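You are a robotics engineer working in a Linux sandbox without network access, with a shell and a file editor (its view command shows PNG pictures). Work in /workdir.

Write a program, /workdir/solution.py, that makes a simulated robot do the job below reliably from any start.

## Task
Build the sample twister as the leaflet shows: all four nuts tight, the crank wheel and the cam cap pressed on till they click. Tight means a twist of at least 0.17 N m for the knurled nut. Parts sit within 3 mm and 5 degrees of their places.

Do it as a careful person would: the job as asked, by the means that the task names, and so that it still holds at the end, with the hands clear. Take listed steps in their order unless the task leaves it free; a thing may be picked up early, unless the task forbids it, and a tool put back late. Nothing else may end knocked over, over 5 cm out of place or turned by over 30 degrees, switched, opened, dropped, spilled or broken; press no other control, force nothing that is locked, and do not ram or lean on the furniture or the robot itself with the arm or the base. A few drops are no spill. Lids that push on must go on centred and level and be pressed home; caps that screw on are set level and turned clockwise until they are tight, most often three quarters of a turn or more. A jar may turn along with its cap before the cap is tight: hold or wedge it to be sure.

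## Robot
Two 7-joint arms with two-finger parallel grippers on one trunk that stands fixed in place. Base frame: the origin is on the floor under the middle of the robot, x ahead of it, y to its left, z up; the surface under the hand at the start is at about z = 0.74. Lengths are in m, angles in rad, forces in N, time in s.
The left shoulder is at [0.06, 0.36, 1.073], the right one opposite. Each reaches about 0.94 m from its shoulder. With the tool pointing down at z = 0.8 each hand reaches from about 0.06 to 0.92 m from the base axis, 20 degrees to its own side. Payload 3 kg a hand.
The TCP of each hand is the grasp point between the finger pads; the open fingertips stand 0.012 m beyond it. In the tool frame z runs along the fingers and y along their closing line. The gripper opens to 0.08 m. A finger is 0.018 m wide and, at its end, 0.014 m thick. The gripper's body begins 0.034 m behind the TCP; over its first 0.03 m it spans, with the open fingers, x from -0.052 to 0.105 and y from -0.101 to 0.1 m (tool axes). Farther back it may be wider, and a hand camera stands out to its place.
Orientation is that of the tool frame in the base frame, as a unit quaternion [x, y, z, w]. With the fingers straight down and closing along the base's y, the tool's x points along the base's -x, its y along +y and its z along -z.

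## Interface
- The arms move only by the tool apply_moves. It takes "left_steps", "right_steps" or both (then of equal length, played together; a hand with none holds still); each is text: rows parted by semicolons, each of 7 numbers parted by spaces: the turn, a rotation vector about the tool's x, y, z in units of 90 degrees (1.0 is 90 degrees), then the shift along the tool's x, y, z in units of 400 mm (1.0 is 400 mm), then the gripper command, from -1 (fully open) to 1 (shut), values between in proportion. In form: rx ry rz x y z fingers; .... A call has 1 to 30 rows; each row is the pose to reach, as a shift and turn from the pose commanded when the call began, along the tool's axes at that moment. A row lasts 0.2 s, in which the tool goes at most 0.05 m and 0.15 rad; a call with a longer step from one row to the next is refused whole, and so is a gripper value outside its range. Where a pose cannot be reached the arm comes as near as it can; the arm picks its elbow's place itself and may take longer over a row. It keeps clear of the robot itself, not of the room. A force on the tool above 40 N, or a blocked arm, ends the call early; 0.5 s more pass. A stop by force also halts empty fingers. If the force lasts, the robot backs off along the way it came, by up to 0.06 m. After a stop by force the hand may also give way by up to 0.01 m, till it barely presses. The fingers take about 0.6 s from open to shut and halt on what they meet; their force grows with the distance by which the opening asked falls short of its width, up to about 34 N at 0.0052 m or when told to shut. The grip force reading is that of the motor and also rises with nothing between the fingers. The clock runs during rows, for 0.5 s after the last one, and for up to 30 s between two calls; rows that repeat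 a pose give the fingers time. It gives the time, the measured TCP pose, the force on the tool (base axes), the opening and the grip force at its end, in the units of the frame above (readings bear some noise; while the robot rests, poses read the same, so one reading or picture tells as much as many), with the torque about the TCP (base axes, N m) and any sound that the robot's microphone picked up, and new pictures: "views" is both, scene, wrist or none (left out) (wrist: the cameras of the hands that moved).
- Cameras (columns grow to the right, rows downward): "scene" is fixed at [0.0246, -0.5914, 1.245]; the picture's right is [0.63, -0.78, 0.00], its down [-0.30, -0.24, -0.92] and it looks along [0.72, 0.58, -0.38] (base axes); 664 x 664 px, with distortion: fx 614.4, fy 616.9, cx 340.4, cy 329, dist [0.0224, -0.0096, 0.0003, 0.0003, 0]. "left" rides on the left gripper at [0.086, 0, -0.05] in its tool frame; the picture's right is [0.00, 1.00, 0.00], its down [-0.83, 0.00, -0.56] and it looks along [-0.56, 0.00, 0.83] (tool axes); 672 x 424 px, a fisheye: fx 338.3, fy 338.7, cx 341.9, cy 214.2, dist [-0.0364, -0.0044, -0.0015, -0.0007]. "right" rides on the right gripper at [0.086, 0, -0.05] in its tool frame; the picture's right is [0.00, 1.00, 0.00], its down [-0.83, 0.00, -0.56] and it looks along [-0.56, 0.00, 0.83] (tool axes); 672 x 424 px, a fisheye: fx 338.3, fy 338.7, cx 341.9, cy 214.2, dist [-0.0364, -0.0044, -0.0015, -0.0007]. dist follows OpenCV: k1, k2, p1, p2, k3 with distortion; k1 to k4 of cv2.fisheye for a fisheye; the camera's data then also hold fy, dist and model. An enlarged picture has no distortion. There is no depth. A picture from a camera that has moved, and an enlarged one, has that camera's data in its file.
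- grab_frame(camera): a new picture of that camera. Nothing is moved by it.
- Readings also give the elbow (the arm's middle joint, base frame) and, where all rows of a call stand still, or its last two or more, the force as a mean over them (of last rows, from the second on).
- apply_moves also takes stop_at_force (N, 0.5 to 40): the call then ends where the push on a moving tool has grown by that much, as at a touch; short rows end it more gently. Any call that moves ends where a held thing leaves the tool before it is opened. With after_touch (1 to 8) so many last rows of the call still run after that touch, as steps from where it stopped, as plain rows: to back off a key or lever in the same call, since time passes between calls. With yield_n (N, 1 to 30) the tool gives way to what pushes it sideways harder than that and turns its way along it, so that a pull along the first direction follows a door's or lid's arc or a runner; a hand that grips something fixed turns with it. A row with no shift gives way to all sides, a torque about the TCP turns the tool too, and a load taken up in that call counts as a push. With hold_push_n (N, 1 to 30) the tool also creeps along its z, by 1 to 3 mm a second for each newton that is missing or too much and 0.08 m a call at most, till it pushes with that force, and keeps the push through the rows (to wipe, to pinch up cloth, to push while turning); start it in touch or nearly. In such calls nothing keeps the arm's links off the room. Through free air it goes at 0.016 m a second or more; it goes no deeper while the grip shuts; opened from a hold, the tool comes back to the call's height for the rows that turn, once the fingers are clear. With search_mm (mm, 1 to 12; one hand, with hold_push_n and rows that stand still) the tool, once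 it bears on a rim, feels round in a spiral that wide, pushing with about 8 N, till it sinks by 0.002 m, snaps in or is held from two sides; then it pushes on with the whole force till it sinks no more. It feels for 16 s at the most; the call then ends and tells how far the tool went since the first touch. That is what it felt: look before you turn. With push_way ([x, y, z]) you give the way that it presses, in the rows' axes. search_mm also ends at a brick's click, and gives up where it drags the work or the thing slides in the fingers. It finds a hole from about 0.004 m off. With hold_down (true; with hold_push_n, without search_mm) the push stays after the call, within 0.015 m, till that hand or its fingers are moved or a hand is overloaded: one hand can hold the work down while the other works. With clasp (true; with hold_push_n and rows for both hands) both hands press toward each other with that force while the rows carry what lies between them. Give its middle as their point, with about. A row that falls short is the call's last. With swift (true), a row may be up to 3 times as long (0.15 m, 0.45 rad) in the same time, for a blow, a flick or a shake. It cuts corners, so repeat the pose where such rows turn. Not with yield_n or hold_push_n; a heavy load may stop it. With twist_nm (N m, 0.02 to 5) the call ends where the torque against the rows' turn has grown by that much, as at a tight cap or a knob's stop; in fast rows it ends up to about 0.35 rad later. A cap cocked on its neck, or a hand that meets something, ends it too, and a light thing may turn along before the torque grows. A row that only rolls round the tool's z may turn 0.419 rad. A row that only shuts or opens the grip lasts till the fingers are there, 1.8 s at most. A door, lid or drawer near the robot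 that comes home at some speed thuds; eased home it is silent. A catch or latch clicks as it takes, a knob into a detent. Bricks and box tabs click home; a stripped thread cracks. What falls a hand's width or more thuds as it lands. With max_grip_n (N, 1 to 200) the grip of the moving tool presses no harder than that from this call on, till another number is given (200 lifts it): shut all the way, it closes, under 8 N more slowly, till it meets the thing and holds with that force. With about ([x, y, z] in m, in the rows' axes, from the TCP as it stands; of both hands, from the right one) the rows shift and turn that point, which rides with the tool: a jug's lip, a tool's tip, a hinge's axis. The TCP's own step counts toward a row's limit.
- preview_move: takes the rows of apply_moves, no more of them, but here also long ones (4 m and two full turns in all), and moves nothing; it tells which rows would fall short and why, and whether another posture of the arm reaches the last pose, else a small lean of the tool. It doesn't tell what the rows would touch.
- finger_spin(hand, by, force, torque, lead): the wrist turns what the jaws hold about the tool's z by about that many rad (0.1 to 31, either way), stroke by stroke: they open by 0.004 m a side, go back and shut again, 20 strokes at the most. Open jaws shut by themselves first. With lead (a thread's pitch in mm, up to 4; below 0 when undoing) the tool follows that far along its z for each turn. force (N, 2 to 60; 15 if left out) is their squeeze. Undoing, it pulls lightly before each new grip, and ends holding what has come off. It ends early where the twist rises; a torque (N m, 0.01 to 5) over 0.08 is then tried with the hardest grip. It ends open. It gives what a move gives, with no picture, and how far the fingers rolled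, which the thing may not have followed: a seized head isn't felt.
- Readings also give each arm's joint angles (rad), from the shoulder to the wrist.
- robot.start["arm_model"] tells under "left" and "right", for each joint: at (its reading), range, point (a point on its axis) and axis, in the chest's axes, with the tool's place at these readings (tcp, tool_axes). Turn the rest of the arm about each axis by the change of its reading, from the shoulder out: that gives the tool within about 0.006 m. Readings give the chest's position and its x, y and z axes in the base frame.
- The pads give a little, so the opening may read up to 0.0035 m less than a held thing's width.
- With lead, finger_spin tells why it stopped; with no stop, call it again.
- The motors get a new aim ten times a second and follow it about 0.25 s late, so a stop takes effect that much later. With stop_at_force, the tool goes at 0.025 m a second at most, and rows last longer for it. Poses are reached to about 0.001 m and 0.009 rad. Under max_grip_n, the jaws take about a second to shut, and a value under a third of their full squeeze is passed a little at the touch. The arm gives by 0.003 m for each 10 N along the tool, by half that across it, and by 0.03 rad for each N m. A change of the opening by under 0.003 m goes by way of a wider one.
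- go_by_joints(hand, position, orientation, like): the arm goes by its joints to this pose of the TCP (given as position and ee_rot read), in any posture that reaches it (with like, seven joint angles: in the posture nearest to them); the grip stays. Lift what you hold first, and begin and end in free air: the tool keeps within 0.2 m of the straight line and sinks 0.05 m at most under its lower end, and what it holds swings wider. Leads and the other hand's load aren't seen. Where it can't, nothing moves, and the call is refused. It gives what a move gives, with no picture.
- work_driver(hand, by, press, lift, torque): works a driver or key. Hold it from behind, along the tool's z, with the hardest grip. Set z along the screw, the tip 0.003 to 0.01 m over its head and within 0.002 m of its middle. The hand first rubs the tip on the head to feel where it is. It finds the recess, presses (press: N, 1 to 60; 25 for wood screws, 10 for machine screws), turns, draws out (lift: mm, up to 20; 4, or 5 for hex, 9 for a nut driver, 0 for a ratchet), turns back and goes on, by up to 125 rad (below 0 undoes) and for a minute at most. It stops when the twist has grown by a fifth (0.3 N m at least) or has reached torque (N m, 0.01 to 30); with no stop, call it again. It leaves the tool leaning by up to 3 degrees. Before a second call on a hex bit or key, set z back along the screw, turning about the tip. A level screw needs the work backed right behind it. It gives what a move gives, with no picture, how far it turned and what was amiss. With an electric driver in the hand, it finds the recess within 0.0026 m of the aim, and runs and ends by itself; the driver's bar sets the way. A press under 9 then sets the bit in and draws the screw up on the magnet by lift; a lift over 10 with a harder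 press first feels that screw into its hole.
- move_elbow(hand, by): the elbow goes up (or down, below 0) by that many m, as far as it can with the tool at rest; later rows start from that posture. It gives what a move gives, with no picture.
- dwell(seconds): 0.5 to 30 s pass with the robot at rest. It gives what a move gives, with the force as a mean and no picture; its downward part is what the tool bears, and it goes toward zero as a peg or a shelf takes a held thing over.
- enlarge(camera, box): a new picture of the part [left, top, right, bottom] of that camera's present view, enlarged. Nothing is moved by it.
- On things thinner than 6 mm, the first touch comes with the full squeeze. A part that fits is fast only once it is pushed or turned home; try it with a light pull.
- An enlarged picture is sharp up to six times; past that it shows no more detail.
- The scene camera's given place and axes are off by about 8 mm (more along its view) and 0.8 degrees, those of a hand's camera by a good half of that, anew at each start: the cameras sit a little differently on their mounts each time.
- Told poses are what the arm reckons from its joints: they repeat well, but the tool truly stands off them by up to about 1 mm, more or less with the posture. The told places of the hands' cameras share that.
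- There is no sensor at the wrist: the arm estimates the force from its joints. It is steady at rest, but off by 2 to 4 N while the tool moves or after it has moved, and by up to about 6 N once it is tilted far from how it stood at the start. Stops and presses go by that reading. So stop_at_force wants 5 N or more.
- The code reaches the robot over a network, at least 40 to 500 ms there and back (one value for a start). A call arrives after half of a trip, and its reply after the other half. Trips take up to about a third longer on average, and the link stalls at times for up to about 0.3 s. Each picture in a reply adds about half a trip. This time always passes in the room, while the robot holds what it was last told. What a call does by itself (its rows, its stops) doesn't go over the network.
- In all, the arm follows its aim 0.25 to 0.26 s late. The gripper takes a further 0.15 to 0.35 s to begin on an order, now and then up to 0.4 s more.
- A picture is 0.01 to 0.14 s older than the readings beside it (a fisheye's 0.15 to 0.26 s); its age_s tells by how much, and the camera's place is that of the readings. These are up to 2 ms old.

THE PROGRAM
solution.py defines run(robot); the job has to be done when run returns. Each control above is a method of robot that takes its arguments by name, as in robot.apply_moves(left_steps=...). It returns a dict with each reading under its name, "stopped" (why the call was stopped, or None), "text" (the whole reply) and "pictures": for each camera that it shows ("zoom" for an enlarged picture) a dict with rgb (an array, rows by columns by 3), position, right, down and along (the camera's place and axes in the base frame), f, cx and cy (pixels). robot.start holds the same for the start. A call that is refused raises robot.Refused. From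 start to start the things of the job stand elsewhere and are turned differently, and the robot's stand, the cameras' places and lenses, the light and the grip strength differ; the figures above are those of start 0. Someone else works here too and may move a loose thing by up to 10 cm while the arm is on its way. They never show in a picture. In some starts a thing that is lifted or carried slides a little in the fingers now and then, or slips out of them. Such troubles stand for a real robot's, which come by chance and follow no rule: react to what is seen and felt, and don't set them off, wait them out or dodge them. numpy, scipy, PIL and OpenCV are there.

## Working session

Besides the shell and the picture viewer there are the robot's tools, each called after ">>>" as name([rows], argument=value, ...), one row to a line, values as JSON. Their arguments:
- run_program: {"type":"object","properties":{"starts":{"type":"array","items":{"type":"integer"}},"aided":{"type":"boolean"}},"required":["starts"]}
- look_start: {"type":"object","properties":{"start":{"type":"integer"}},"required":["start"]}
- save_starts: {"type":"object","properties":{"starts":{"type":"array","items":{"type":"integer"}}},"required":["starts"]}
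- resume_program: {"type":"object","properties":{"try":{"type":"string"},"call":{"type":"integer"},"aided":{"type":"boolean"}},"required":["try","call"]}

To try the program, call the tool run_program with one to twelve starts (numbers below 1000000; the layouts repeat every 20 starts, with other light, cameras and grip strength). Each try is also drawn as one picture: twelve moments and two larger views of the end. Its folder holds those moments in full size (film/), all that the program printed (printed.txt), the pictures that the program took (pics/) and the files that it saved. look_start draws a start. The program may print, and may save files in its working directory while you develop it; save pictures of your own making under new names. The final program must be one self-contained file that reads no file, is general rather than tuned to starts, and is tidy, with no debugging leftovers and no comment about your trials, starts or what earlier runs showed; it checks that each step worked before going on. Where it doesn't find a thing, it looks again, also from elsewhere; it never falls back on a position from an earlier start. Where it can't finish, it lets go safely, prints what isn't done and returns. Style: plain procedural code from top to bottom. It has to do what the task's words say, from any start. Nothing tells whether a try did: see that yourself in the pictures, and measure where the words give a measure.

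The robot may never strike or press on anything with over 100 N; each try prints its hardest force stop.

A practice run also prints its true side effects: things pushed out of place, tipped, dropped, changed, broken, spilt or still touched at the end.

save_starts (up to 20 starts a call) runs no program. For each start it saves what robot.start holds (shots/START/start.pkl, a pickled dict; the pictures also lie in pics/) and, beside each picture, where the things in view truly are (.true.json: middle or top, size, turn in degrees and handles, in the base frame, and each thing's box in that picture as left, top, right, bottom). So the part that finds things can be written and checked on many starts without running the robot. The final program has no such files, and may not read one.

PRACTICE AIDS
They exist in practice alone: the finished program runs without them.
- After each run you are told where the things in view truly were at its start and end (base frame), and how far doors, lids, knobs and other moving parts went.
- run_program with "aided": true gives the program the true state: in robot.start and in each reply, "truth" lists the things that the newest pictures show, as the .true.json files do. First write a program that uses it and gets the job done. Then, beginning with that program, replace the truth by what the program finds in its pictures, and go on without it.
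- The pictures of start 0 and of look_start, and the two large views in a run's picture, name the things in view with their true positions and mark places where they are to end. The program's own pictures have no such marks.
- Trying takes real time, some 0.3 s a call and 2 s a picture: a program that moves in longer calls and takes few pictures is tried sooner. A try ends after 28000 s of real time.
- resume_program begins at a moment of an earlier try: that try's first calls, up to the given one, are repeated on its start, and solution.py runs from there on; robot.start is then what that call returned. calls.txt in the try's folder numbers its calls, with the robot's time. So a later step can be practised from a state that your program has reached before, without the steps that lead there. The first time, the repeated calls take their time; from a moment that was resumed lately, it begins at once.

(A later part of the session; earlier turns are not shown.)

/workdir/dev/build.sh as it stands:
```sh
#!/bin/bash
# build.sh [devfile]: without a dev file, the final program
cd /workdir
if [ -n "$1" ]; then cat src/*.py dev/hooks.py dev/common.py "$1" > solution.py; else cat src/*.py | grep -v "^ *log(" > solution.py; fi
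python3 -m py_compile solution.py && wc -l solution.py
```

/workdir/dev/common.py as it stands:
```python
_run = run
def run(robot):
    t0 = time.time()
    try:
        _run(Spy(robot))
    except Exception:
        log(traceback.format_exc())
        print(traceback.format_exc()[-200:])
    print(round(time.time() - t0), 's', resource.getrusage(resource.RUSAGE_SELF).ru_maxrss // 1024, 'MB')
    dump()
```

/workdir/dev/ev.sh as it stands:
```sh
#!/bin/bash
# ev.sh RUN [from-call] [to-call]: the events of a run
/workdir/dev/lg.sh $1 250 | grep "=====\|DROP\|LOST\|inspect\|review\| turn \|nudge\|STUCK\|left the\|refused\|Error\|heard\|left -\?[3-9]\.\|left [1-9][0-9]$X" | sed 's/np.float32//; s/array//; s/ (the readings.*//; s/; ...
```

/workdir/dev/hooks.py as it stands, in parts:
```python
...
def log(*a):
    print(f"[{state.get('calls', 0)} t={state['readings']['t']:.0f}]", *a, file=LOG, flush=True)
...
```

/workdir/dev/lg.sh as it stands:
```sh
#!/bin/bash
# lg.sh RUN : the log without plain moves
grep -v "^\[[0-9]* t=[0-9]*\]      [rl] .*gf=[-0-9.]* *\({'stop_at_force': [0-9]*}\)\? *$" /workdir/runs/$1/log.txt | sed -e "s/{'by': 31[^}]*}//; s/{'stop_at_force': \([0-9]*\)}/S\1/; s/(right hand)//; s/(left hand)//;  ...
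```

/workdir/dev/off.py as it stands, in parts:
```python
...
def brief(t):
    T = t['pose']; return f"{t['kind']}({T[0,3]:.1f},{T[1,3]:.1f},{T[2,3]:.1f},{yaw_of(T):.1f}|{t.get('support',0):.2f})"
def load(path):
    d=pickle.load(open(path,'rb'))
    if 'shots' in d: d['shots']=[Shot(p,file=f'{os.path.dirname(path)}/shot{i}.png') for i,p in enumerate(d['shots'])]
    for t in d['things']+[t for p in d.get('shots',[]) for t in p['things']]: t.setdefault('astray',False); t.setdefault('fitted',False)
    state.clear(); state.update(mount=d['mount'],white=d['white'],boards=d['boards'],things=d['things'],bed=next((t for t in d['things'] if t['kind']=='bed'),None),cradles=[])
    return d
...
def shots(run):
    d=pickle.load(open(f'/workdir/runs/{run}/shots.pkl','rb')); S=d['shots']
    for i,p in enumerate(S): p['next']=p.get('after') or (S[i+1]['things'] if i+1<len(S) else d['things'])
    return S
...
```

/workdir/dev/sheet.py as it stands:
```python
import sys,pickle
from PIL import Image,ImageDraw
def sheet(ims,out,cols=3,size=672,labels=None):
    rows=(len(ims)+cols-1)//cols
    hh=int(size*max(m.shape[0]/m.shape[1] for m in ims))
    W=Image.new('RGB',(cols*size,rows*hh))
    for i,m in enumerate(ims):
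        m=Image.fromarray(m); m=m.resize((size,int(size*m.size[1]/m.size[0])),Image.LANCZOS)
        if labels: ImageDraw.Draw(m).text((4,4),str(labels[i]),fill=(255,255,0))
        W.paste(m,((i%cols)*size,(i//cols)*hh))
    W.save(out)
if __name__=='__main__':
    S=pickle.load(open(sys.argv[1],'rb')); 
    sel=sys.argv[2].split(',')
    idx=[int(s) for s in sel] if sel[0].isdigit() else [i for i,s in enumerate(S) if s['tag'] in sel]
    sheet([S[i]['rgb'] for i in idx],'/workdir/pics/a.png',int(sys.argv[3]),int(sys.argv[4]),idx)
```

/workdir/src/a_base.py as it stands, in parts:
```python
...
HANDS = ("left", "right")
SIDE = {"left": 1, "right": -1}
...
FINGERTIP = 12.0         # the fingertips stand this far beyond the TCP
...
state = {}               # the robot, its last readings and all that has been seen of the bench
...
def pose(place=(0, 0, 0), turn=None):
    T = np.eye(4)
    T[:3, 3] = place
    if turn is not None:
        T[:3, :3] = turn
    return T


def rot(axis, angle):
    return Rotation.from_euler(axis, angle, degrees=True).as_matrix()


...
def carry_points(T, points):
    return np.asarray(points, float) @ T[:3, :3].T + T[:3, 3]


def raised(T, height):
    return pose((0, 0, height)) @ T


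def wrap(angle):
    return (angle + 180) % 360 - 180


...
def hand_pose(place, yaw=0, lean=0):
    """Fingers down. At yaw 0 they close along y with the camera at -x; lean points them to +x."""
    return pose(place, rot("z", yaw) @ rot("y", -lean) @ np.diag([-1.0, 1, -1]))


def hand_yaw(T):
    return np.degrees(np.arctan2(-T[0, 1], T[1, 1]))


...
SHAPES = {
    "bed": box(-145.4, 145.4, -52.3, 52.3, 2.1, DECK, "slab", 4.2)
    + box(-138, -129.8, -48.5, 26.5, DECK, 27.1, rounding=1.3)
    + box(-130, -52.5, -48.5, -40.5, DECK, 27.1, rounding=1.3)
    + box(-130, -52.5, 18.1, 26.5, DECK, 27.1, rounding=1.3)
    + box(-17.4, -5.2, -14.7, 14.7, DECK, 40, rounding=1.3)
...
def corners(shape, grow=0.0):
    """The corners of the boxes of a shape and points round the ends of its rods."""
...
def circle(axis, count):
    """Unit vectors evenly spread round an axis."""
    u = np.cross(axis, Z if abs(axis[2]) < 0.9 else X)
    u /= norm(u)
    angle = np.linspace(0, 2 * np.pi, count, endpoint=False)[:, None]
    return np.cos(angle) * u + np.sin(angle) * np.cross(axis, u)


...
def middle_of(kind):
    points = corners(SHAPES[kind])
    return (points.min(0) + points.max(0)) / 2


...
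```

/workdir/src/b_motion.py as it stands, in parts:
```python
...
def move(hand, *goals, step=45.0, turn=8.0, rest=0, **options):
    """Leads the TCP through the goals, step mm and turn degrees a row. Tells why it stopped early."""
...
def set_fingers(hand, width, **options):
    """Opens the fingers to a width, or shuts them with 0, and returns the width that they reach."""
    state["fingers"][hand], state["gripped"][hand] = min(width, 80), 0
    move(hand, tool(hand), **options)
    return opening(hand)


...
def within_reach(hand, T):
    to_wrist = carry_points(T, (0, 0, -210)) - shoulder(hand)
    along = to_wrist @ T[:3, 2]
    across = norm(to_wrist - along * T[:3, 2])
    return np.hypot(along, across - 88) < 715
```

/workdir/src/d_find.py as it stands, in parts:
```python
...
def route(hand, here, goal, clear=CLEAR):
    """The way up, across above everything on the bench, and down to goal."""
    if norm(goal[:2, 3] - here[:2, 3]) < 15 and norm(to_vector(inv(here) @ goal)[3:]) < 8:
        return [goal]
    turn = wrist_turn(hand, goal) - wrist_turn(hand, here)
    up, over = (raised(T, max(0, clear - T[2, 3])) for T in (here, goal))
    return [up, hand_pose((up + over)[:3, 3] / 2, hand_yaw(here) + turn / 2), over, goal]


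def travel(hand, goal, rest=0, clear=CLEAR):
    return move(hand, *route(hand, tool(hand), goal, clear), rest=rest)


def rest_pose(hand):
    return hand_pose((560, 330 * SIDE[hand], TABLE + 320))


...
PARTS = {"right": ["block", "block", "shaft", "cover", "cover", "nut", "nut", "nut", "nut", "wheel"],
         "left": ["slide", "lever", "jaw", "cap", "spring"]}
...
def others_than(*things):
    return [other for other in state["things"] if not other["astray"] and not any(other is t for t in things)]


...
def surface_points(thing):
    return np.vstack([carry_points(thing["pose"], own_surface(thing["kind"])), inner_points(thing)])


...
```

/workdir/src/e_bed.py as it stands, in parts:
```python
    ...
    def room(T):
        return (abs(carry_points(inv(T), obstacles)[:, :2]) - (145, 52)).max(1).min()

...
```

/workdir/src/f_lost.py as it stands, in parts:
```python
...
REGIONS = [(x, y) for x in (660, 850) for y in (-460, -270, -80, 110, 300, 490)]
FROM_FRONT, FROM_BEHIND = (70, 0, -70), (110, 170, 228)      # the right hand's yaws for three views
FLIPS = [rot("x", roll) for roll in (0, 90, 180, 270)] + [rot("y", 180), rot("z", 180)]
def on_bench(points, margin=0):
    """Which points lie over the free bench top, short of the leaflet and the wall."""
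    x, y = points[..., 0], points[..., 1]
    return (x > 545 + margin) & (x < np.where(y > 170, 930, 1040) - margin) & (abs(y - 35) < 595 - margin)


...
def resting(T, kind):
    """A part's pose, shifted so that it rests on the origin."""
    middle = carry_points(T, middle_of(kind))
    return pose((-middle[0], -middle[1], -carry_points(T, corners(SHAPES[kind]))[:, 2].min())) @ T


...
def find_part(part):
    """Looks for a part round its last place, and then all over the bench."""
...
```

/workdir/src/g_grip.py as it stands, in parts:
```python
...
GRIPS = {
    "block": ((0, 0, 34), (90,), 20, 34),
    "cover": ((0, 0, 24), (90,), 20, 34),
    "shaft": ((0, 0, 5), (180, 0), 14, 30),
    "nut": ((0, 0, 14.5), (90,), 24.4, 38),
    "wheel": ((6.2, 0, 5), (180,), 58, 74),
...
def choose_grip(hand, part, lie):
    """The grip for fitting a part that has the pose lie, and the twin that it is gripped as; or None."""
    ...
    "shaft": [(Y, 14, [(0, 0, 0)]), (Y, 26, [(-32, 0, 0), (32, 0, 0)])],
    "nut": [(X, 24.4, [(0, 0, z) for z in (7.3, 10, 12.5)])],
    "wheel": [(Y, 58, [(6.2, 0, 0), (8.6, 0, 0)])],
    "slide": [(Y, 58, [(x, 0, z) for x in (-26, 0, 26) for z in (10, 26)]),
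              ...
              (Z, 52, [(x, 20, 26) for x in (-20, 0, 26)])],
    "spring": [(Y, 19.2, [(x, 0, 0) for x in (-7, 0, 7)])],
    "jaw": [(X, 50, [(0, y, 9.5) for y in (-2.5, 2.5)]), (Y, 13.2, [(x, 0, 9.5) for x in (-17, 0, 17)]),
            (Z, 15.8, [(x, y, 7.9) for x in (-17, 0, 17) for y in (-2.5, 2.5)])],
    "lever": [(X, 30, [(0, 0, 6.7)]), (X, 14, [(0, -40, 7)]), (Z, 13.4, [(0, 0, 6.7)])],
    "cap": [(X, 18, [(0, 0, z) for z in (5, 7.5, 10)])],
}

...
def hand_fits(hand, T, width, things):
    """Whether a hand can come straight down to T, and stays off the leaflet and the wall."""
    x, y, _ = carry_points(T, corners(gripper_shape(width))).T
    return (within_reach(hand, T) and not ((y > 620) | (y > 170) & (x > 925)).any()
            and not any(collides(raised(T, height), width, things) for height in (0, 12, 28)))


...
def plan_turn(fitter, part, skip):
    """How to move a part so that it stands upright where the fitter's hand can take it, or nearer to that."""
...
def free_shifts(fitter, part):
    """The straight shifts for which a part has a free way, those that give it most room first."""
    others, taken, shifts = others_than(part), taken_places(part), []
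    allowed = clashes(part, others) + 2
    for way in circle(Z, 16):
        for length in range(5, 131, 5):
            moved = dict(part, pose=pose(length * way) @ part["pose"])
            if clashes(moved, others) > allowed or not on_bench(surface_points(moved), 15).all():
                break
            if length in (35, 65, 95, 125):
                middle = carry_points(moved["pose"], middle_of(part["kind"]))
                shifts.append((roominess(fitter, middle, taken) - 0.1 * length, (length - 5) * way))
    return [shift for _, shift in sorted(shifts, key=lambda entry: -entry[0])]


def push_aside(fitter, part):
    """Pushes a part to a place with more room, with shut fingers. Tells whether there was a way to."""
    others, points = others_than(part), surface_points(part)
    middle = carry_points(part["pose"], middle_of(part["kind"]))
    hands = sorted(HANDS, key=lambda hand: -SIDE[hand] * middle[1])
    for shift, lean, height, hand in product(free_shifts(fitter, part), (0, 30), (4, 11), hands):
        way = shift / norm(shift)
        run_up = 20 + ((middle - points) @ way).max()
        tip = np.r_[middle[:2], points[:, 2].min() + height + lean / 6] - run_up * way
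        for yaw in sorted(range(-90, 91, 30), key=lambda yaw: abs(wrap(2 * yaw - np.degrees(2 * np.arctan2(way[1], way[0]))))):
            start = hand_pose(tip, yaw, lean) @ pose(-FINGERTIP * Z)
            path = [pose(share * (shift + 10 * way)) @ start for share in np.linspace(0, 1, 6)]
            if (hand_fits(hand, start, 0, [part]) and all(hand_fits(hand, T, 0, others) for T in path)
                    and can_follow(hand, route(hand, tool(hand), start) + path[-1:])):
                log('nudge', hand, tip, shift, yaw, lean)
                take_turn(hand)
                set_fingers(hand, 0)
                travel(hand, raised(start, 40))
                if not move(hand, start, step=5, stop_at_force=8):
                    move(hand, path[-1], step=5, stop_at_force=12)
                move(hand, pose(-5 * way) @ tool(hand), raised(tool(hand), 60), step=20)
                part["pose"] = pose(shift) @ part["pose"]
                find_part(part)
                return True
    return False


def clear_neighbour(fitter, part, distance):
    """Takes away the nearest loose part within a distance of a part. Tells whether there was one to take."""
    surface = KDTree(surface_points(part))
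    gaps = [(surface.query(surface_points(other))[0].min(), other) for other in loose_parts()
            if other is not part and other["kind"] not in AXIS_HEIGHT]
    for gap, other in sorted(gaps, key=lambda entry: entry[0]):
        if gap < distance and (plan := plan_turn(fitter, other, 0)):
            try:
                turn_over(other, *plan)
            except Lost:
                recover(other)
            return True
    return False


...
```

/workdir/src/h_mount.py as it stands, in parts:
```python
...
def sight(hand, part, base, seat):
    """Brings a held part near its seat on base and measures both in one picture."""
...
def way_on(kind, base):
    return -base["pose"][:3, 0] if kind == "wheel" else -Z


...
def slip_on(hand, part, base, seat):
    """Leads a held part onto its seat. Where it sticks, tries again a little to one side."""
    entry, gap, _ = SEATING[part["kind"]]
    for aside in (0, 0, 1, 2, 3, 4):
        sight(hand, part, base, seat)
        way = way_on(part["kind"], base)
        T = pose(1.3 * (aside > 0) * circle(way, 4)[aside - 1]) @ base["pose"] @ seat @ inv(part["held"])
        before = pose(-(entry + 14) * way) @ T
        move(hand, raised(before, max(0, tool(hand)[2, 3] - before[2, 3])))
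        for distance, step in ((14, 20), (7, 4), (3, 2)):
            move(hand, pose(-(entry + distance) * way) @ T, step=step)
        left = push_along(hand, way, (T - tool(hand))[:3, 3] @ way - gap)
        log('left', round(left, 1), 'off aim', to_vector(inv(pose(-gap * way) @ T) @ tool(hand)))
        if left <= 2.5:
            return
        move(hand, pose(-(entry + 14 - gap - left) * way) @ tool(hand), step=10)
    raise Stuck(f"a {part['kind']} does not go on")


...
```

```bash
cd /workdir; awk '{n=substr($1,2)+0; if(n>=405&&n<=480)print}' runs/021_start17/log.txt | grep "preview\|inspect\|nudge\|STUCK\|DROP\|TRUTH" | sed 's/would fall short/SHORT/; s/(1 is at the shoulder)//; s/another posture of the arm reaches the last pose/OTHER/; s/right hand//' | cut -c1-200 | head -50
```

```text
[405 t=736] preview right 4 [ 851. -111.  761.] [ 0.1   0.41 -0.9 ] -86  SHORT: row 2, 3 (row 2: the arm is stretched; short by 0.011 m and 0.541 rad; OTHER)
[406 t=736] preview right 4 [ 851. -111.  761.] [ 0.12  0.32 -0.94] -86  SHORT: row 2, 3 (row 2: the arm is stretched; short by 0.012 m and 0.611 rad; OTHER)
[407 t=736] preview right 4 [ 851. -111.  761.] [ 0.12  0.32 -0.94] 94  SHORT: row 2 (row 2: the arm is stretched; short by 0.014 m and 0.105 rad; OTHER)
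[408 t=736] preview right 4 [ 852. -116.  760.] [ 0.13  0.22 -0.97] -86  SHORT: row 2, 3 (row 2: the arm is stretched; short by 0.011 m and 0.611 rad; OTHER)
[409 t=736] preview right 4 [ 852. -116.  760.] [ 0.13  0.22 -0.97] -86  SHORT: row 2, 3 (row 2: the arm is stretched; short by 0.011 m and 0.611 rad; OTHER)
[410 t=736] preview right 4 [ 851. -112.  761.] [ 0.09  0.51 -0.86] -86  SHORT: row 2, 3 (row 2: the arm is stretched; short by 0.012 m and 0.611 rad; OTHER)
[411 t=736] preview right 4 [ 851. -112.  761.] [ 0.09  0.51 -0.86] -86  SHORT: row 2, 3 (row 2: the arm is stretched; short by 0.012 m and 0.611 rad; OTHER)
[412 t=736] preview right 4 [ 851. -113.  761.] [ 0.08  0.59 -0.8 ] -86  SHORT: row 2, 3 (row 2: the arm is stretched; short by 0.012 m and 0.611 rad; OTHER)
[413 t=736] preview right 4 [ 851. -113.  761.] [ 0.08  0.59 -0.8 ] -86  SHORT: row 2, 3, 4 (row 2: the arm is stretched; short by 0.013 m and 0.681 rad; OTHER)
[414 t=736] preview right 5 [ 812. -126.  766.] [ 0.5   0.   -0.87] 0  SHORT: row 2, 3 (row 2: the arm is stretched; short by 0.029 m and 0.489 rad; OTHER)
[415 t=736] preview right 5 [ 839. -115.  766.] [ 0.5   0.   -0.87] 0  SHORT: row 2, 3 (row 2: the arm is stretched; short by 0.029 m and 0.489 rad; OTHER)
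[416 t=736] preview right 5 [ 839. -112.  766.] [ 0.5   0.   -0.87] 0  SHORT: row 2, 3 (row 2: the arm is stretched; short by 0.026 m and 0.489 rad; OTHER)
[417 t=736] preview right 5 [ 840. -119.  766.] [ 0.5   0.   -0.87] 0  SHORT: row 2, 3 (row 2: the arm is stretched; short by 0.03 m and 0.471 rad; OTHER)
[418 t=736] preview right 5 [ 841. -110.  766.] [ 0.5   0.   -0.87] 0  SHORT: row 2, 3 (row 2: the arm is stretched; short by 0.021 m and 0.419 rad; OTHER)
[419 t=736] preview right 5 [ 842. -121.  766.] [ 0.5   0.   -0.87] 0  SHORT: row 2 (row 2: the arm is stretched; short by 0.028 m and 0.419 rad; OTHER)
[420 t=736] preview right 5 [ 843. -118.  766.] [ 0.43 -0.25 -0.87] -30  SHORT: row 2, 3 (row 2: the arm is stretched; short by 0.03 m and 0.628 rad; OTHER)
[421 t=736] preview right 5 [ 843. -104.  766.] [ 0.43 -0.25 -0.87] -30  SHORT: row 2 (row 2: the arm is stretched; short by 0.016 m and 0.576 rad; OTHER)
[422 t=736] preview right 5 [ 842. -107.  766.] [ 0.5   0.   -0.87] 0  SHORT: row 2 (row 2: the arm is stretched; short by 0.016 m and 0.419 rad; OTHER)
[423 t=736] preview right 5 [ 847. -121.  766.] [ 0.43 -0.25 -0.87] -30  SHORT: row 2 (row 2: the arm is stretched; short by 0.022 m and 0.489 rad; OTHER)
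[424 t=736] preview right 5 [ 846. -124.  766.] [ 0.5   0.   -0.87] 0  SHORT: row 2 (row 2: the arm is stretched; short by 0.02 m and 0.314 rad; OTHER)
[425 t=736] preview right 5 [ 844. -101.  766.] [ 0.43 -0.25 -0.87] -30  SHORT: row 2 (row 2: the arm is stretched; short by 0.01 m and 0.436 rad; OTHER)
[426 t=736] preview right 5 [ 851. -119.  766.] [ 0.43 -0.25 -0.87] -30  SHORT: row 2 (row 2: the arm is stretched; short by 0.011 m and 0.244 rad; OTHER)
[427 t=736] preview right 5 [ 851. -122.  766.] [ 0.5   0.   -0.87] 0  SHORT: row 2 (row 2: the arm is stretched; short by 0.008 m and 0.122 rad; OTHER)
[428 t=736] preview right 5 [ 784. -138.  766.] [ 0.5   0.   -0.87] 0  SHORT: row 2, 3 (row 2: the arm is stretched; short by 0.029 m and 0.489 rad; OTHER)
[429 t=736] preview right 5 [ 854. -116.  766.] [ 0.43 -0.25 -0.87] -30 every row is in reach
[429 t=736] nudge right [831.11 -90.62 755.9 ] [ 21.21 -21.21  -0.  ] -30 30
[435 t=767] TRUTH nut(871, -126, 752) y-172 t90
[446 t=780] inspect nut [ 871.29 -128.74  753.7 ] ('nut(869.9,-120.0,752.1,95.1|0.86)', 0.94, array([ 1.  ,  0.04, -0.  ]))
[447 t=780] preview right 5 [ 828. -127.  766.] [ 0.5   0.   -0.87] 0  SHORT: row 2, 3 (row 2: the arm is stretched; short by 0.034 m and 0.122 rad; OTHER)
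[448 t=780] preview right 5 [ 858. -127.  766.] [ 0.5   0.   -0.87] 0  SHORT: row 2, 3 (row 2: the arm is stretched; short by 0.034 m and 0.122 rad; OTHER)
[449 t=780] preview right 5 [ 858. -130.  766.] [ 0.5   0.   -0.87] 0  SHORT: row 2, 3 (row 2: the arm is stretched; short by 0.033 m and 0.122 rad; OTHER)
[450 t=780] preview right 5 [ 868. -118.  766.] [ 0.43 -0.25 -0.87] -30  SHORT: row 2 (row 2: the arm is stretched; short by 0.015 m and 0.087 rad; OTHER)
[451 t=780] preview right 5 [ 873. -131.  766.] [ 0.43 -0.25 -0.87] -30  SHORT: row 2 (row 2: the arm is stretched; short by 0.013 m and 0.122 rad; OTHER)
[452 t=780] preview right 5 [ 872. -134.  766.] [ 0.5   0.   -0.87] 0  SHORT: row 2 (row 2: the arm is stretched; short by 0.011 m and 0.105 rad; OTHER)
[453 t=780] preview right 5 [ 870. -120.  766.] [ 0.43 -0.25 -0.87] -30 every row is in reach
[453 t=780] nudge right [ 846.56 -151.63  755.81] [21.21 21.21  0.  ] -30 30
[459 t=800] TRUTH nut(897, -110, 752) y-178 t90
[470 t=810] inspect nut [ 897.79 -113.21  753.69] ('nut(896.2,-104.6,752.3,-72.1|0.88)', 0.97, array([-0.96,  0.27,  0.  ]))
[471 t=810] preview right 5 [ 895. -122.  766.] [ 0.5   0.   -0.87] 0  SHORT: row 2, 3 (row 2: the arm is stretched; short by 0.047 m and 0.489 rad; OTHER)
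[472 t=810] preview right 5 [ 897. -119.  766.] [ 0.5   0.   -0.87] 0  SHORT: row 2, 3 (row 2: the arm is stretched; short by 0.043 m and 0.489 rad; OTHER)
[473 t=810] preview right 5 [ 895. -108.  766.] [ 0.5   0.   -0.87] 0  SHORT: row 2 (row 2: the arm is stretched; short by 0.028 m and 0.454 rad; OTHER)
[474 t=810] preview right 5 [ 898. -115.  766.] [ 0.5   0.   -0.87] 0  SHORT: row 2 (row 2: the arm is stretched; short by 0.036 m and 0.454 rad; OTHER)
[475 t=810] preview right 5 [ 896. -110.  766.] [ 0.5   0.   -0.87] 0  SHORT: row 2 (row 2: the arm is stretched; short by 0.028 m and 0.454 rad; OTHER)
[475 t=810] STUCK a nut lies where it cannot be taken
```

```bash
cd /workdir; grep -n "thud\|left the" runs/021_start18/log.txt | cut -c1-60 | head -20; W=200 dev/ev.sh 021_start18 100 330 | head -40
```

```text
287:[240 t=477]      r [ 710.2 -193.7  842.1] yaw=-0.2 F=[-0
364:[302 t=587]      r [ 579.5 -174.8  923.9] yaw=-95.9 F=[-
676:[589 t=1166]      l [646.9 201.  879.8] yaw=-93.5 F=[-1.
781:[671 t=1306]      l [737.7 287.1 880.2] yaw=-3.6 F=[-2.1
853:[728 t=1403]      l [811.5 407.7 879.5] yaw=-3.6 F=[-1.2
[113] ===== shaft
[131] ===== cover
[139] DROP cover [643 -12 887]
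[141] LOST cover
[153] inspect cover [724 -30 765] ('cover(722,-17,759,104|0.85)', 0.41, ([ 0.98, 0.19, -0.11]))
[159] inspect cover [637 -45 767] ('cover(631,-55,740,-93|0.24)', -0.19, ([-0., 0., 1.]))
[165] inspect cover [625 -35 823] ('cover(617,-54,782,-84|0.14)', 0.05, ([ 0., -1., -0.]))
[177] inspect cover [727 -28 765] ('cover(722,-17,760,104|0.88)', 0.54, ([ 0.98, 0.19, -0.11]))
[178] preview right 4 [747 -18 760] [-0.13 0.06 -0.99] -154 every row is in reach
[179] preview right 8 [ 731 -195 764] [ 0.1 -0. -0.99] 180 every row is in reach
[179] turn right 22 pick [ -0.13 0.06 -0.99 746 -17 759 ] place [ 0.1 -0. -0.99 731 -195 763] [ 1. -0. 0.]
[195] inspect cover [ 710 -195 759] ('cover(710,-183,758,-90|0.87)', 0.95, ([-1., 0., -0.]))
[196] preview right 4 [ 731 -194 765] [-0.41 0. -0.91] 180 every row is in reach
[197] preview right 8 [ 704 -195 811] [ 0.91 -0. -0.41] 180 every row is in reach
[197] turn right 22 pick [ -0.41 0. -0.91 730 -194 765] place [ 0.91 -0. -0.41 703 -195 811] [0. 1. 0.]
[214] inspect cover [ 710 -195 791] ('cover(711,-184,790,-0.2|0.93)', 0.95, ([ 0., 1., -0.]))
[215] preview right 4 [ 711 -203 792] [ 0. 0.87 -0.5 ] -90 every row is in reach
[216] preview right 8 [ 710 -195 772] [ 0.41 -0. -0.91] 0 every row is in reach
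[216] turn right 20 pick [ 0. 0.87 -0.5 711 -203 791] place [ 0.41 -0. -0.91 709 -195 772] [0. 0. 1.]
[232] inspect cover [ 710 -195 760] ('cover(708,-194,748,-90|0.97)', 1.06, ([-0., 0., 1.]))
[240] r [ 710 -193 842] yaw=-0.2 w=0.0 gf=23 row 3 : the held thing left the tool
[240] LOST cover
[253] inspect cover [ 713 -193 763] ('cover(709,-192,749,-90|0.94)', 1.03, ([-0., 0., 1.]))
[271] ===== cover
[279] DROP cover [638 -76 887]
[281] LOST cover
[293] inspect cover [ 564 -148 759] ('cover(552,-147,749,-22|0.93)', 0.79, ([-1., 0., 0.]))
[294] preview right 4 [ 554 -173 756] [ 0.25 0.62 -0.74] -112 every row is in reach
[295] preview right 8 [ 734 -195 813] [ 0.74 -0. -0.67] 0 every row is in reach
[295] turn right 22 pick [ 0.25 0.62 -0.74 553 -172 756] place [ 0.74 -0. -0.67 733 -195 813] [-0. -1. 0.]
[302] r [ 579 -174 923] yaw=-95 w=0.0 gf=23 {'heard': 'thud, thud'} row 8 : the held thing left the tool
[302] LOST cover
[315] inspect cover [643 -53 755] ('cover(670,-56,749,-93|0.00)', -0.56, ([0.02, 1. , 0.04]))
[328] inspect cover [645 -56 772] ('cover(639,-53,739,-3.5|0.12)', 0.06, ([-0.01, -0.01, 1. ]))
```

```bash
cd /workdir; ls runs/020_start1 | grep -v "^shot[0-9]" ; ls runs/020_start1/film | head -20; cat runs/020_start1/printed.txt | head; ls runs/*.png 2>/dev/null | tail -3; du -sh runs; df -h . | tail -1
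```

```text
calls.txt
film
film.png
log.txt
pics
printed.txt
shots.pkl
solution.py
00_0s.png
01_23s.png
02_60s.png
03_89s.png
04_130s.png
05_165s.png
06_238s.png
07_296s.png
08_578s.png
09_835s.png
10_1140s.png
11_1257s.png
The twister is built.
1449 s 201 MB
4.2G	runs
/dev/vda        252G  5.7G   76G   8% /
```

View /workdir/runs/020_start1/film.png

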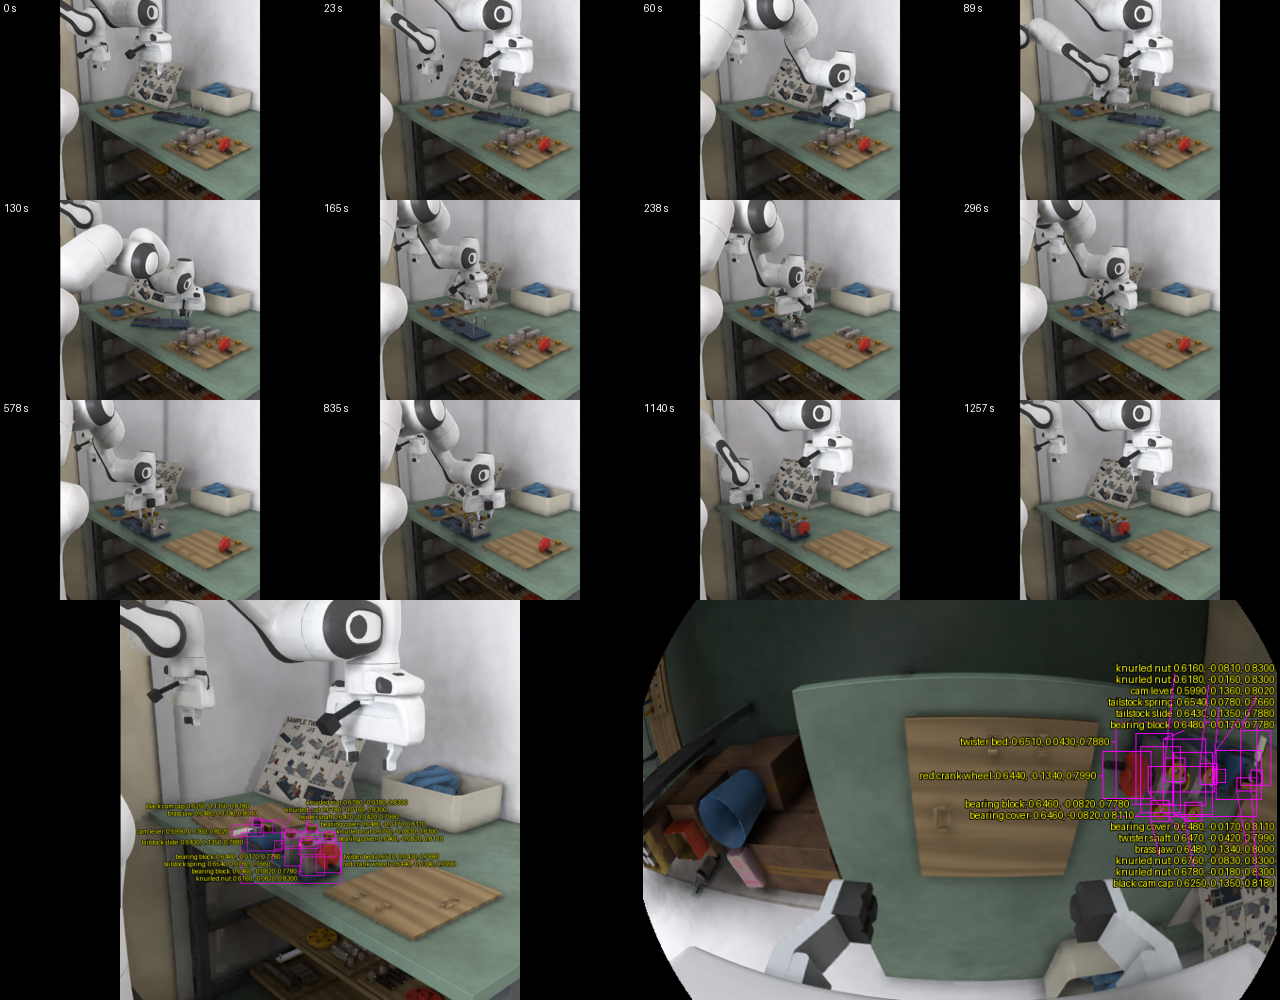

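```bash
cd /workdir; python3 - <<'E'
p='src/d_find.py'; s=open(p).read()
s=s.replace('''    return [up, hand_pose((up + over)[:3, 3] / 2, hand_yaw(here) + turn / 2), over, goal]
''','''    midway = hand_pose((up + over)[:3, 3] / 2, hand_yaw(here) + turn / 2)
    while not within_reach(hand, midway) and midway[0, 3] > 600:
        midway[0, 3] -= 10
    return [up, midway, over, goal]
''')
open(p,'w').write(s)

p='src/g_grip.py'; s=open(p).read()
s=s.replace('''    "nut": [(X, 24.4, [(0, 0, z) for z in (7.3, 10, 12.5)])],
''','''    "nut": [(X, 24.4, [(0, 0, z) for z in (7.3, 10, 12.5)]), (Z, 15.6, [(0, 0, 7.8)])],
''')
s=s.replace('''    "spring": [(Y, 19.2, [(x, 0, 0) for x in (-7, 0, 7)])],
''','''    "spring": [(Y, 19.2, [(x, 0, 0) for x in (-7, 0, 7)]), (X, 34.4, [(0, 0, 0)])],
''')
s=s.replace('''    "cap": [(X, 18, [(0, 0, z) for z in (5, 7.5, 10)])],
''','''    "cap": [(X, 18, [(0, 0, z) for z in (5, 7.5, 10)]), (Z, 15.6, [(0, 0, 7.8)])],
''')
s=s.replace('''            if length in (35, 65, 95, 125):
                middle = carry_points(moved["pose"], middle_of(part["kind"]))
''','''            middle = carry_points(moved["pose"], middle_of(part["kind"]))
            if length in (35, 65, 95, 125) and (way[0] < -0.5 or within_reach(fitter, hand_pose(middle))):
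''')
s=s.replace('''    for shift, lean, height, hand in product(free_shifts(fitter, part), (0, 30), (4, 11), hands):
        way = shift / norm(shift)
        run_up = 20 + ((middle - points) @ way).max()
        tip = np.r_[middle[:2], points[:, 2].min() + height + lean / 6] - run_up * way
''','''    heights = [height for height in (4, 11, 18) if height < np.ptp(points[:, 2]) - 1]
    for aside, shift, lean, height, hand in product((0, 8, -8), free_shifts(fitter, part), (0, 30), heights, hands):
        way = shift / norm(shift)
        run_up = 20 + ((middle - points) @ way).max()
        tip = np.r_[middle[:2], points[:, 2].min() + height + lean / 6] - run_up * way + aside * np.cross(Z, way)
''')
open(p,'w').write(s)

p='src/h_mount.py'; s=open(p).read()
s=s.replace('''    for aside in (0, 0, 1, 2, 3, 4):
        sight(hand, part, base, seat)
        way = way_on(part["kind"], base)
        T = pose(1.3 * (aside > 0) * circle(way, 4)[aside - 1]) @ base["pose"] @ seat @ inv(part["held"])
''','''    for aside, side in [(0, 0), (0, 0), *product((1.3, 2.6), range(4))]:
        sight(hand, part, base, seat)
        way = way_on(part["kind"], base)
        T = pose(aside * circle(way, 4)[side]) @ base["pose"] @ seat @ inv(part["held"])
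''')
open(p,'w').write(s)
E
cat > dev/t10.py <<'E'
exec(open('/workdir/dev/off.py').read())
# parts lying along the bed's edges
d=load('runs/021_start17/shots.pkl'); S=d['shots']
state['things']=[dict(t) for t in S[119]['things']]; state['bed']=[t for t in state['things'] if t['kind']=='bed'][0]; print(brief(state['bed']))
state['cradles']=[]
for t in state['things']: t.pop('held',None)
def tool(h): return rest_pose(h)
def can_follow(h,g): return True
class Done(Exception): pass
def take_turn(h): raise Done
B=state['bed']['pose']
for kind in sys.argv[1:] or GRIPS:
    h='right' if kind in PARTS['right'] else 'left'
    part=[t for t in state['things'] if t['kind']==kind][-1]; home=dict(part); part['astray']=False; part['fitted']=False
    ups={'nut':[Z,Y],'cap':[Z,Y],'block':[Z,X],'cover':[Z,X],'shaft':[Z],'wheel':[X],'slide':[Z],'spring':[Z],'jaw':[Z],'lever':[Z]}[kind]
    for up in ups:
      for side in (1,-1):
       for yaw in (0,90):
        R=Rotation.align_vectors([Z],[np.array(up,float)])[0].as_matrix()
        T=resting(pose(turn=rot('z',yaw)@R),kind); c=carry_points(T,corners(SHAPES[kind]))
        part['pose']=B@pose((10,side*(54+(-side*c[:,1]).max()),0))@T; part['pose'][2,3]+=740-B[2,3]
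        if not on_bench(surface_points(part),0).all(): continue
        t0=time.time(); out=[]
        for i in range(5):
            if choose_grip(h,part,part['pose']): out.append('OK'); break
            plan=plan_turn(h,part,0)
            if not plan:
                try: out.append('STUCK' if not push_aside(h,part) else '?')
                except Done: out.append('PUSH')
                break
            hand,grip,th,T,rest=plan
            P=part['pose']@grip; lean=lambda T: round(np.degrees(np.arccos(min(1,-T[2,2])))*np.sign(-T[2,0]))
            out.append(f"{hand[0]} w{th:.0f} {lean(P)}->{lean(T)}"); part['pose']=rest
        print(kind,up,side,yaw,' | '.join(out),f'{time.time()-t0:.1f}s')
    part.update(home)
E
timeout 550 python3 -u dev/t10.py spring cap nut jaw lever cover
```

```text
bed(655.7,45.3,741.2,-97.5|0.00)
spring [0. 0. 1.] 1 0 l w34 6->6 | OK 1.4s
spring [0. 0. 1.] 1 90 l w19 0->0 | OK 0.5s
spring [0. 0. 1.] -1 0 l w34 12->0 | OK 1.7s
spring [0. 0. 1.] -1 90 l w19 0->0 | OK 0.5s
cap [0. 0. 1.] 1 0 l w18 6->6 | OK 3.6s
cap [0. 0. 1.] 1 90 l w18 6->6 | OK 3.6s
cap [0. 0. 1.] -1 0 l w18 6->6 | OK 3.9s
cap [0. 0. 1.] -1 90 l w18 6->6 | OK 3.8s
cap [0. 1. 0.] 1 0 l w18 12->12 | l w18 24->-48 | OK 1.2s
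cap [0. 1. 0.] 1 90 l w16 9->-6 | l w18 24->-48 | OK 1.0s
cap [0. 1. 0.] -1 0 l w18 24->-48 | OK 0.3s
cap [0. 1. 0.] -1 90 l w16 9->-6 | l w18 24->-48 | OK 1.2s
nut [0. 0. 1.] 1 0 r w24 6->6 | OK 2.2s
nut [0. 0. 1.] 1 90 r w24 6->6 | OK 2.2s
nut [0. 0. 1.] -1 0 r w24 6->6 | OK 1.9s
nut [0. 0. 1.] -1 90 r w24 6->6 | OK 1.9s
nut [0. 1. 0.] 1 0 r w24 6->6 | r w24 24->-48 | OK 2.0s
nut [0. 1. 0.] 1 90 r w16 6->6 | r w24 24->-48 | OK 1.4s
nut [0. 1. 0.] -1 0 r w24 -48->24 | OK 0.3s
nut [0. 1. 0.] -1 90 r w16 6->6 | r w24 24->-48 | OK 1.2s
jaw [0. 0. 1.] 1 0 l w50 6->6 | OK 1.1s
jaw [0. 0. 1.] 1 90 l w13 0->0 | OK 0.1s
jaw [0. 0. 1.] -1 0 l w50 6->6 | OK 1.1s
jaw [0. 0. 1.] -1 90 l w13 0->0 | OK 0.1s
lever [0. 0. 1.] 1 0 OK 0.0s
lever [0. 0. 1.] 1 90 STUCK 9.9s
nudge left [586.01 -16.84 756.17] [  0. 120.   0.] -30 30
lever [0. 0. 1.] -1 90 PUSH 1.1s
cover [0. 0. 1.] 1 0 OK 0.0s
cover [0. 0. 1.] 1 90 STUCK 16.7s
nudge left [590.98 -19.19 756.14] [ 0. 30.  0.] 0 30
cover [0. 0. 1.] -1 90 PUSH 7.9s
cover [1. 0. 0.] 1 0 r w22 0->0 | r w22 -42->48 | r w20 36->-48 | OK 0.8s
cover [1. 0. 0.] 1 90 STUCK 13.2s
nudge left [589.99 -19.19 756.14] [ 0. 30.  0.] -30 30
cover [1. 0. 0.] -1 90 PUSH 4.6s
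```

```bash
cd /workdir; python3 - <<'E'
p='src/g_grip.py'; s=open(p).read()
a=s.index('def push_aside'); b=s.index('def clear_neighbour')
s=s[:a]+'''def ways_to_push(fitter, part):
    """Yields hands, poses from which their shut fingers might push a part, and the shifts to push it by."""
    points = surface_points(part)
    middle = carry_points(part["pose"], middle_of(part["kind"]))
    hands = sorted(HANDS, key=lambda hand: -SIDE[hand] * middle[1])
    heights = [height for height in (4, 11, 18) if height < np.ptp(points[:, 2]) - 1]
    for aside, shift in product((0, 9, -9, 18, -18), free_shifts(fitter, part)):
        way = shift / norm(shift)
        aim = middle + aside * np.cross(Z, way)
        in_line = points[abs(np.cross(points - aim, way)[:, 2]) < 12]
        heading = np.degrees(np.arctan2(way[1], way[0]))
        yaws = sorted(range(-90, 91, 30), key=lambda yaw: abs(wrap(2 * (yaw - heading))))
        for lean, height, hand, yaw in product((0, 30, -25), heights, hands, yaws) if len(in_line) else ():
            run_up = 20 + ((aim - in_line) @ way).max()
            tip = np.r_[aim[:2], points[:, 2].min() + height + abs(lean) / 6] - run_up * way
            yield hand, hand_pose(tip, yaw, lean) @ pose(-FINGERTIP * Z), shift


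def push_aside(fitter, part):
    """Pushes a part to a place with more room. Tells whether there was a way to."""
    others = others_than(part)
    for hand, start, shift in ways_to_push(fitter, part):
        way = shift / norm(shift)
        path = [pose(share * (shift + 10 * way)) @ start for share in np.linspace(0, 1, 6)]
        if (hand_fits(hand, start, 0, [part]) and all(hand_fits(hand, T, 0, others) for T in path)
                and can_follow(hand, route(hand, tool(hand), start) + path[-1:])):
            log('nudge', hand, start[:3, 3], shift, start[:3, 2], round(hand_yaw(start)))
            take_turn(hand)
            set_fingers(hand, 0)
            travel(hand, raised(start, 40))
            if not move(hand, start, step=5, stop_at_force=8):
                move(hand, path[-1], step=5, stop_at_force=12)
            move(hand, pose(-5 * way) @ tool(hand), raised(tool(hand), 60), step=20)
            part["pose"] = pose(shift) @ part["pose"]
            find_part(part)
            return True
    return False


'''+s[b:]
open(p,'w').write(s)
E
timeout 570 python3 -u dev/t10.py lever cover block shaft slide wheel
```

```text
bed(655.7,45.3,741.2,-97.5|0.00)
lever [0. 0. 1.] 1 0 OK 0.0s
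lever [0. 0. 1.] 1 90 STUCK 21.2s
nudge left [580.81 -13.84 766.56] [  0. 120.   0.] [ 0.43 -0.25 -0.87] -30
lever [0. 0. 1.] -1 90 PUSH 1.2s
cover [0. 0. 1.] 1 0 OK 0.0s
cover [0. 0. 1.] 1 90 STUCK 30.0s
nudge left [584.98 -19.19 766.54] [ 0. 30.  0.] [ 0.5   0.   -0.87] 0
cover [0. 0. 1.] -1 90 PUSH 8.1s
cover [1. 0. 0.] 1 0 r w22 0->0 | r w22 -42->48 | r w20 36->-48 | OK 0.8s
cover [1. 0. 0.] 1 90 STUCK 25.3s
nudge left [584.79 -16.19 766.54] [ 0. 30.  0.] [ 0.43 -0.25 -0.87] -30
cover [1. 0. 0.] -1 90 PUSH 4.9s
block [0. 0. 1.] 1 0 OK 0.0s
block [0. 0. 1.] 1 90 r w20 0->0 | OK 0.6s
block [0. 0. 1.] -1 90 r w20 0->0 | OK 0.4s
block [1. 0. 0.] 1 0 r w44 -6->-6 | r w44 -48->42 | r w20 42->-48 | OK 0.8s
block [1. 0. 0.] 1 90 STUCK 19.1s
block [1. 0. 0.] -1 90 STUCK 4.0s
nudge left [736.69 130.92 772.74] [ -0. -30.   0.] [-0.37 -0.21 -0.91] 30
shaft [0. 0. 1.] 1 0 PUSH 15.1s
shaft [0. 0. 1.] 1 90 r w14 -18->-18 | OK 0.4s
shaft [0. 0. 1.] -1 0 r w14 -15->0 | OK 2.9s
slide [0. 0. 1.] 1 0 l w75 0->0 | OK 0.5s
slide [0. 0. 1.] 1 90 OK 0.0s
wheel [1. 0. 0.] 1 0 r w58 0->6 | r w58 24->-60 | OK 1.1s
wheel [1. 0. 0.] 1 90 r w58 0->6 | r w58 24->-60 | OK 0.7s
```

```bash
cd /workdir; python3 - <<'E'
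p='src/g_grip.py'; s=open(p).read()
s=s.replace('''        yaws = sorted(range(-90, 91, 30), key=lambda yaw: abs(wrap(2 * (yaw - heading))))
''','''        yaws = sorted(range(-150, 181, 30), key=lambda yaw: (abs(yaw) > 90, abs(wrap(2 * (yaw - heading)))))
''')
open(p,'w').write(s)
E
timeout 570 python3 -u dev/t10.py lever cover block | grep -v "OK"
```

```text
bed(655.7,45.3,741.2,-97.5|0.00)
nudge left [740.81  85.96 755.58] [ -0. -30.   0.] [ 0.  0. -1.] 180
lever [0. 0. 1.] 1 90 PUSH 29.5s
nudge left [580.81 -13.84 766.56] [  0. 120.   0.] [ 0.43 -0.25 -0.87] -30
lever [0. 0. 1.] -1 90 PUSH 1.6s
nudge left [735.87  88.43 762.6 ] [  -0. -120.    0.] [ 0.  0. -1.] 180
cover [0. 0. 1.] 1 90 PUSH 35.9s
nudge left [584.98 -19.19 766.54] [ 0. 30.  0.] [ 0.5   0.   -0.87] 0
cover [0. 0. 1.] -1 90 PUSH 8.4s
nudge left [736.86  88.11 762.59] [  -0. -120.    0.] [ 0.  0. -1.] 180
cover [1. 0. 0.] 1 90 PUSH 30.2s
nudge left [584.79 -16.19 766.54] [ 0. 30.  0.] [ 0.43 -0.25 -0.87] -30
cover [1. 0. 0.] -1 90 PUSH 5.7s
nudge left [738.76  88.05 762.49] [ -0. -60.   0.] [ 0.  0. -1.] 180
block [1. 0. 0.] 1 90 PUSH 14.0s
block [1. 0. 0.] -1 90 STUCK 3.9s
```

```bash
cd /workdir
dev/build.sh dev/plain.py
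```

```text
1966 solution.py
```

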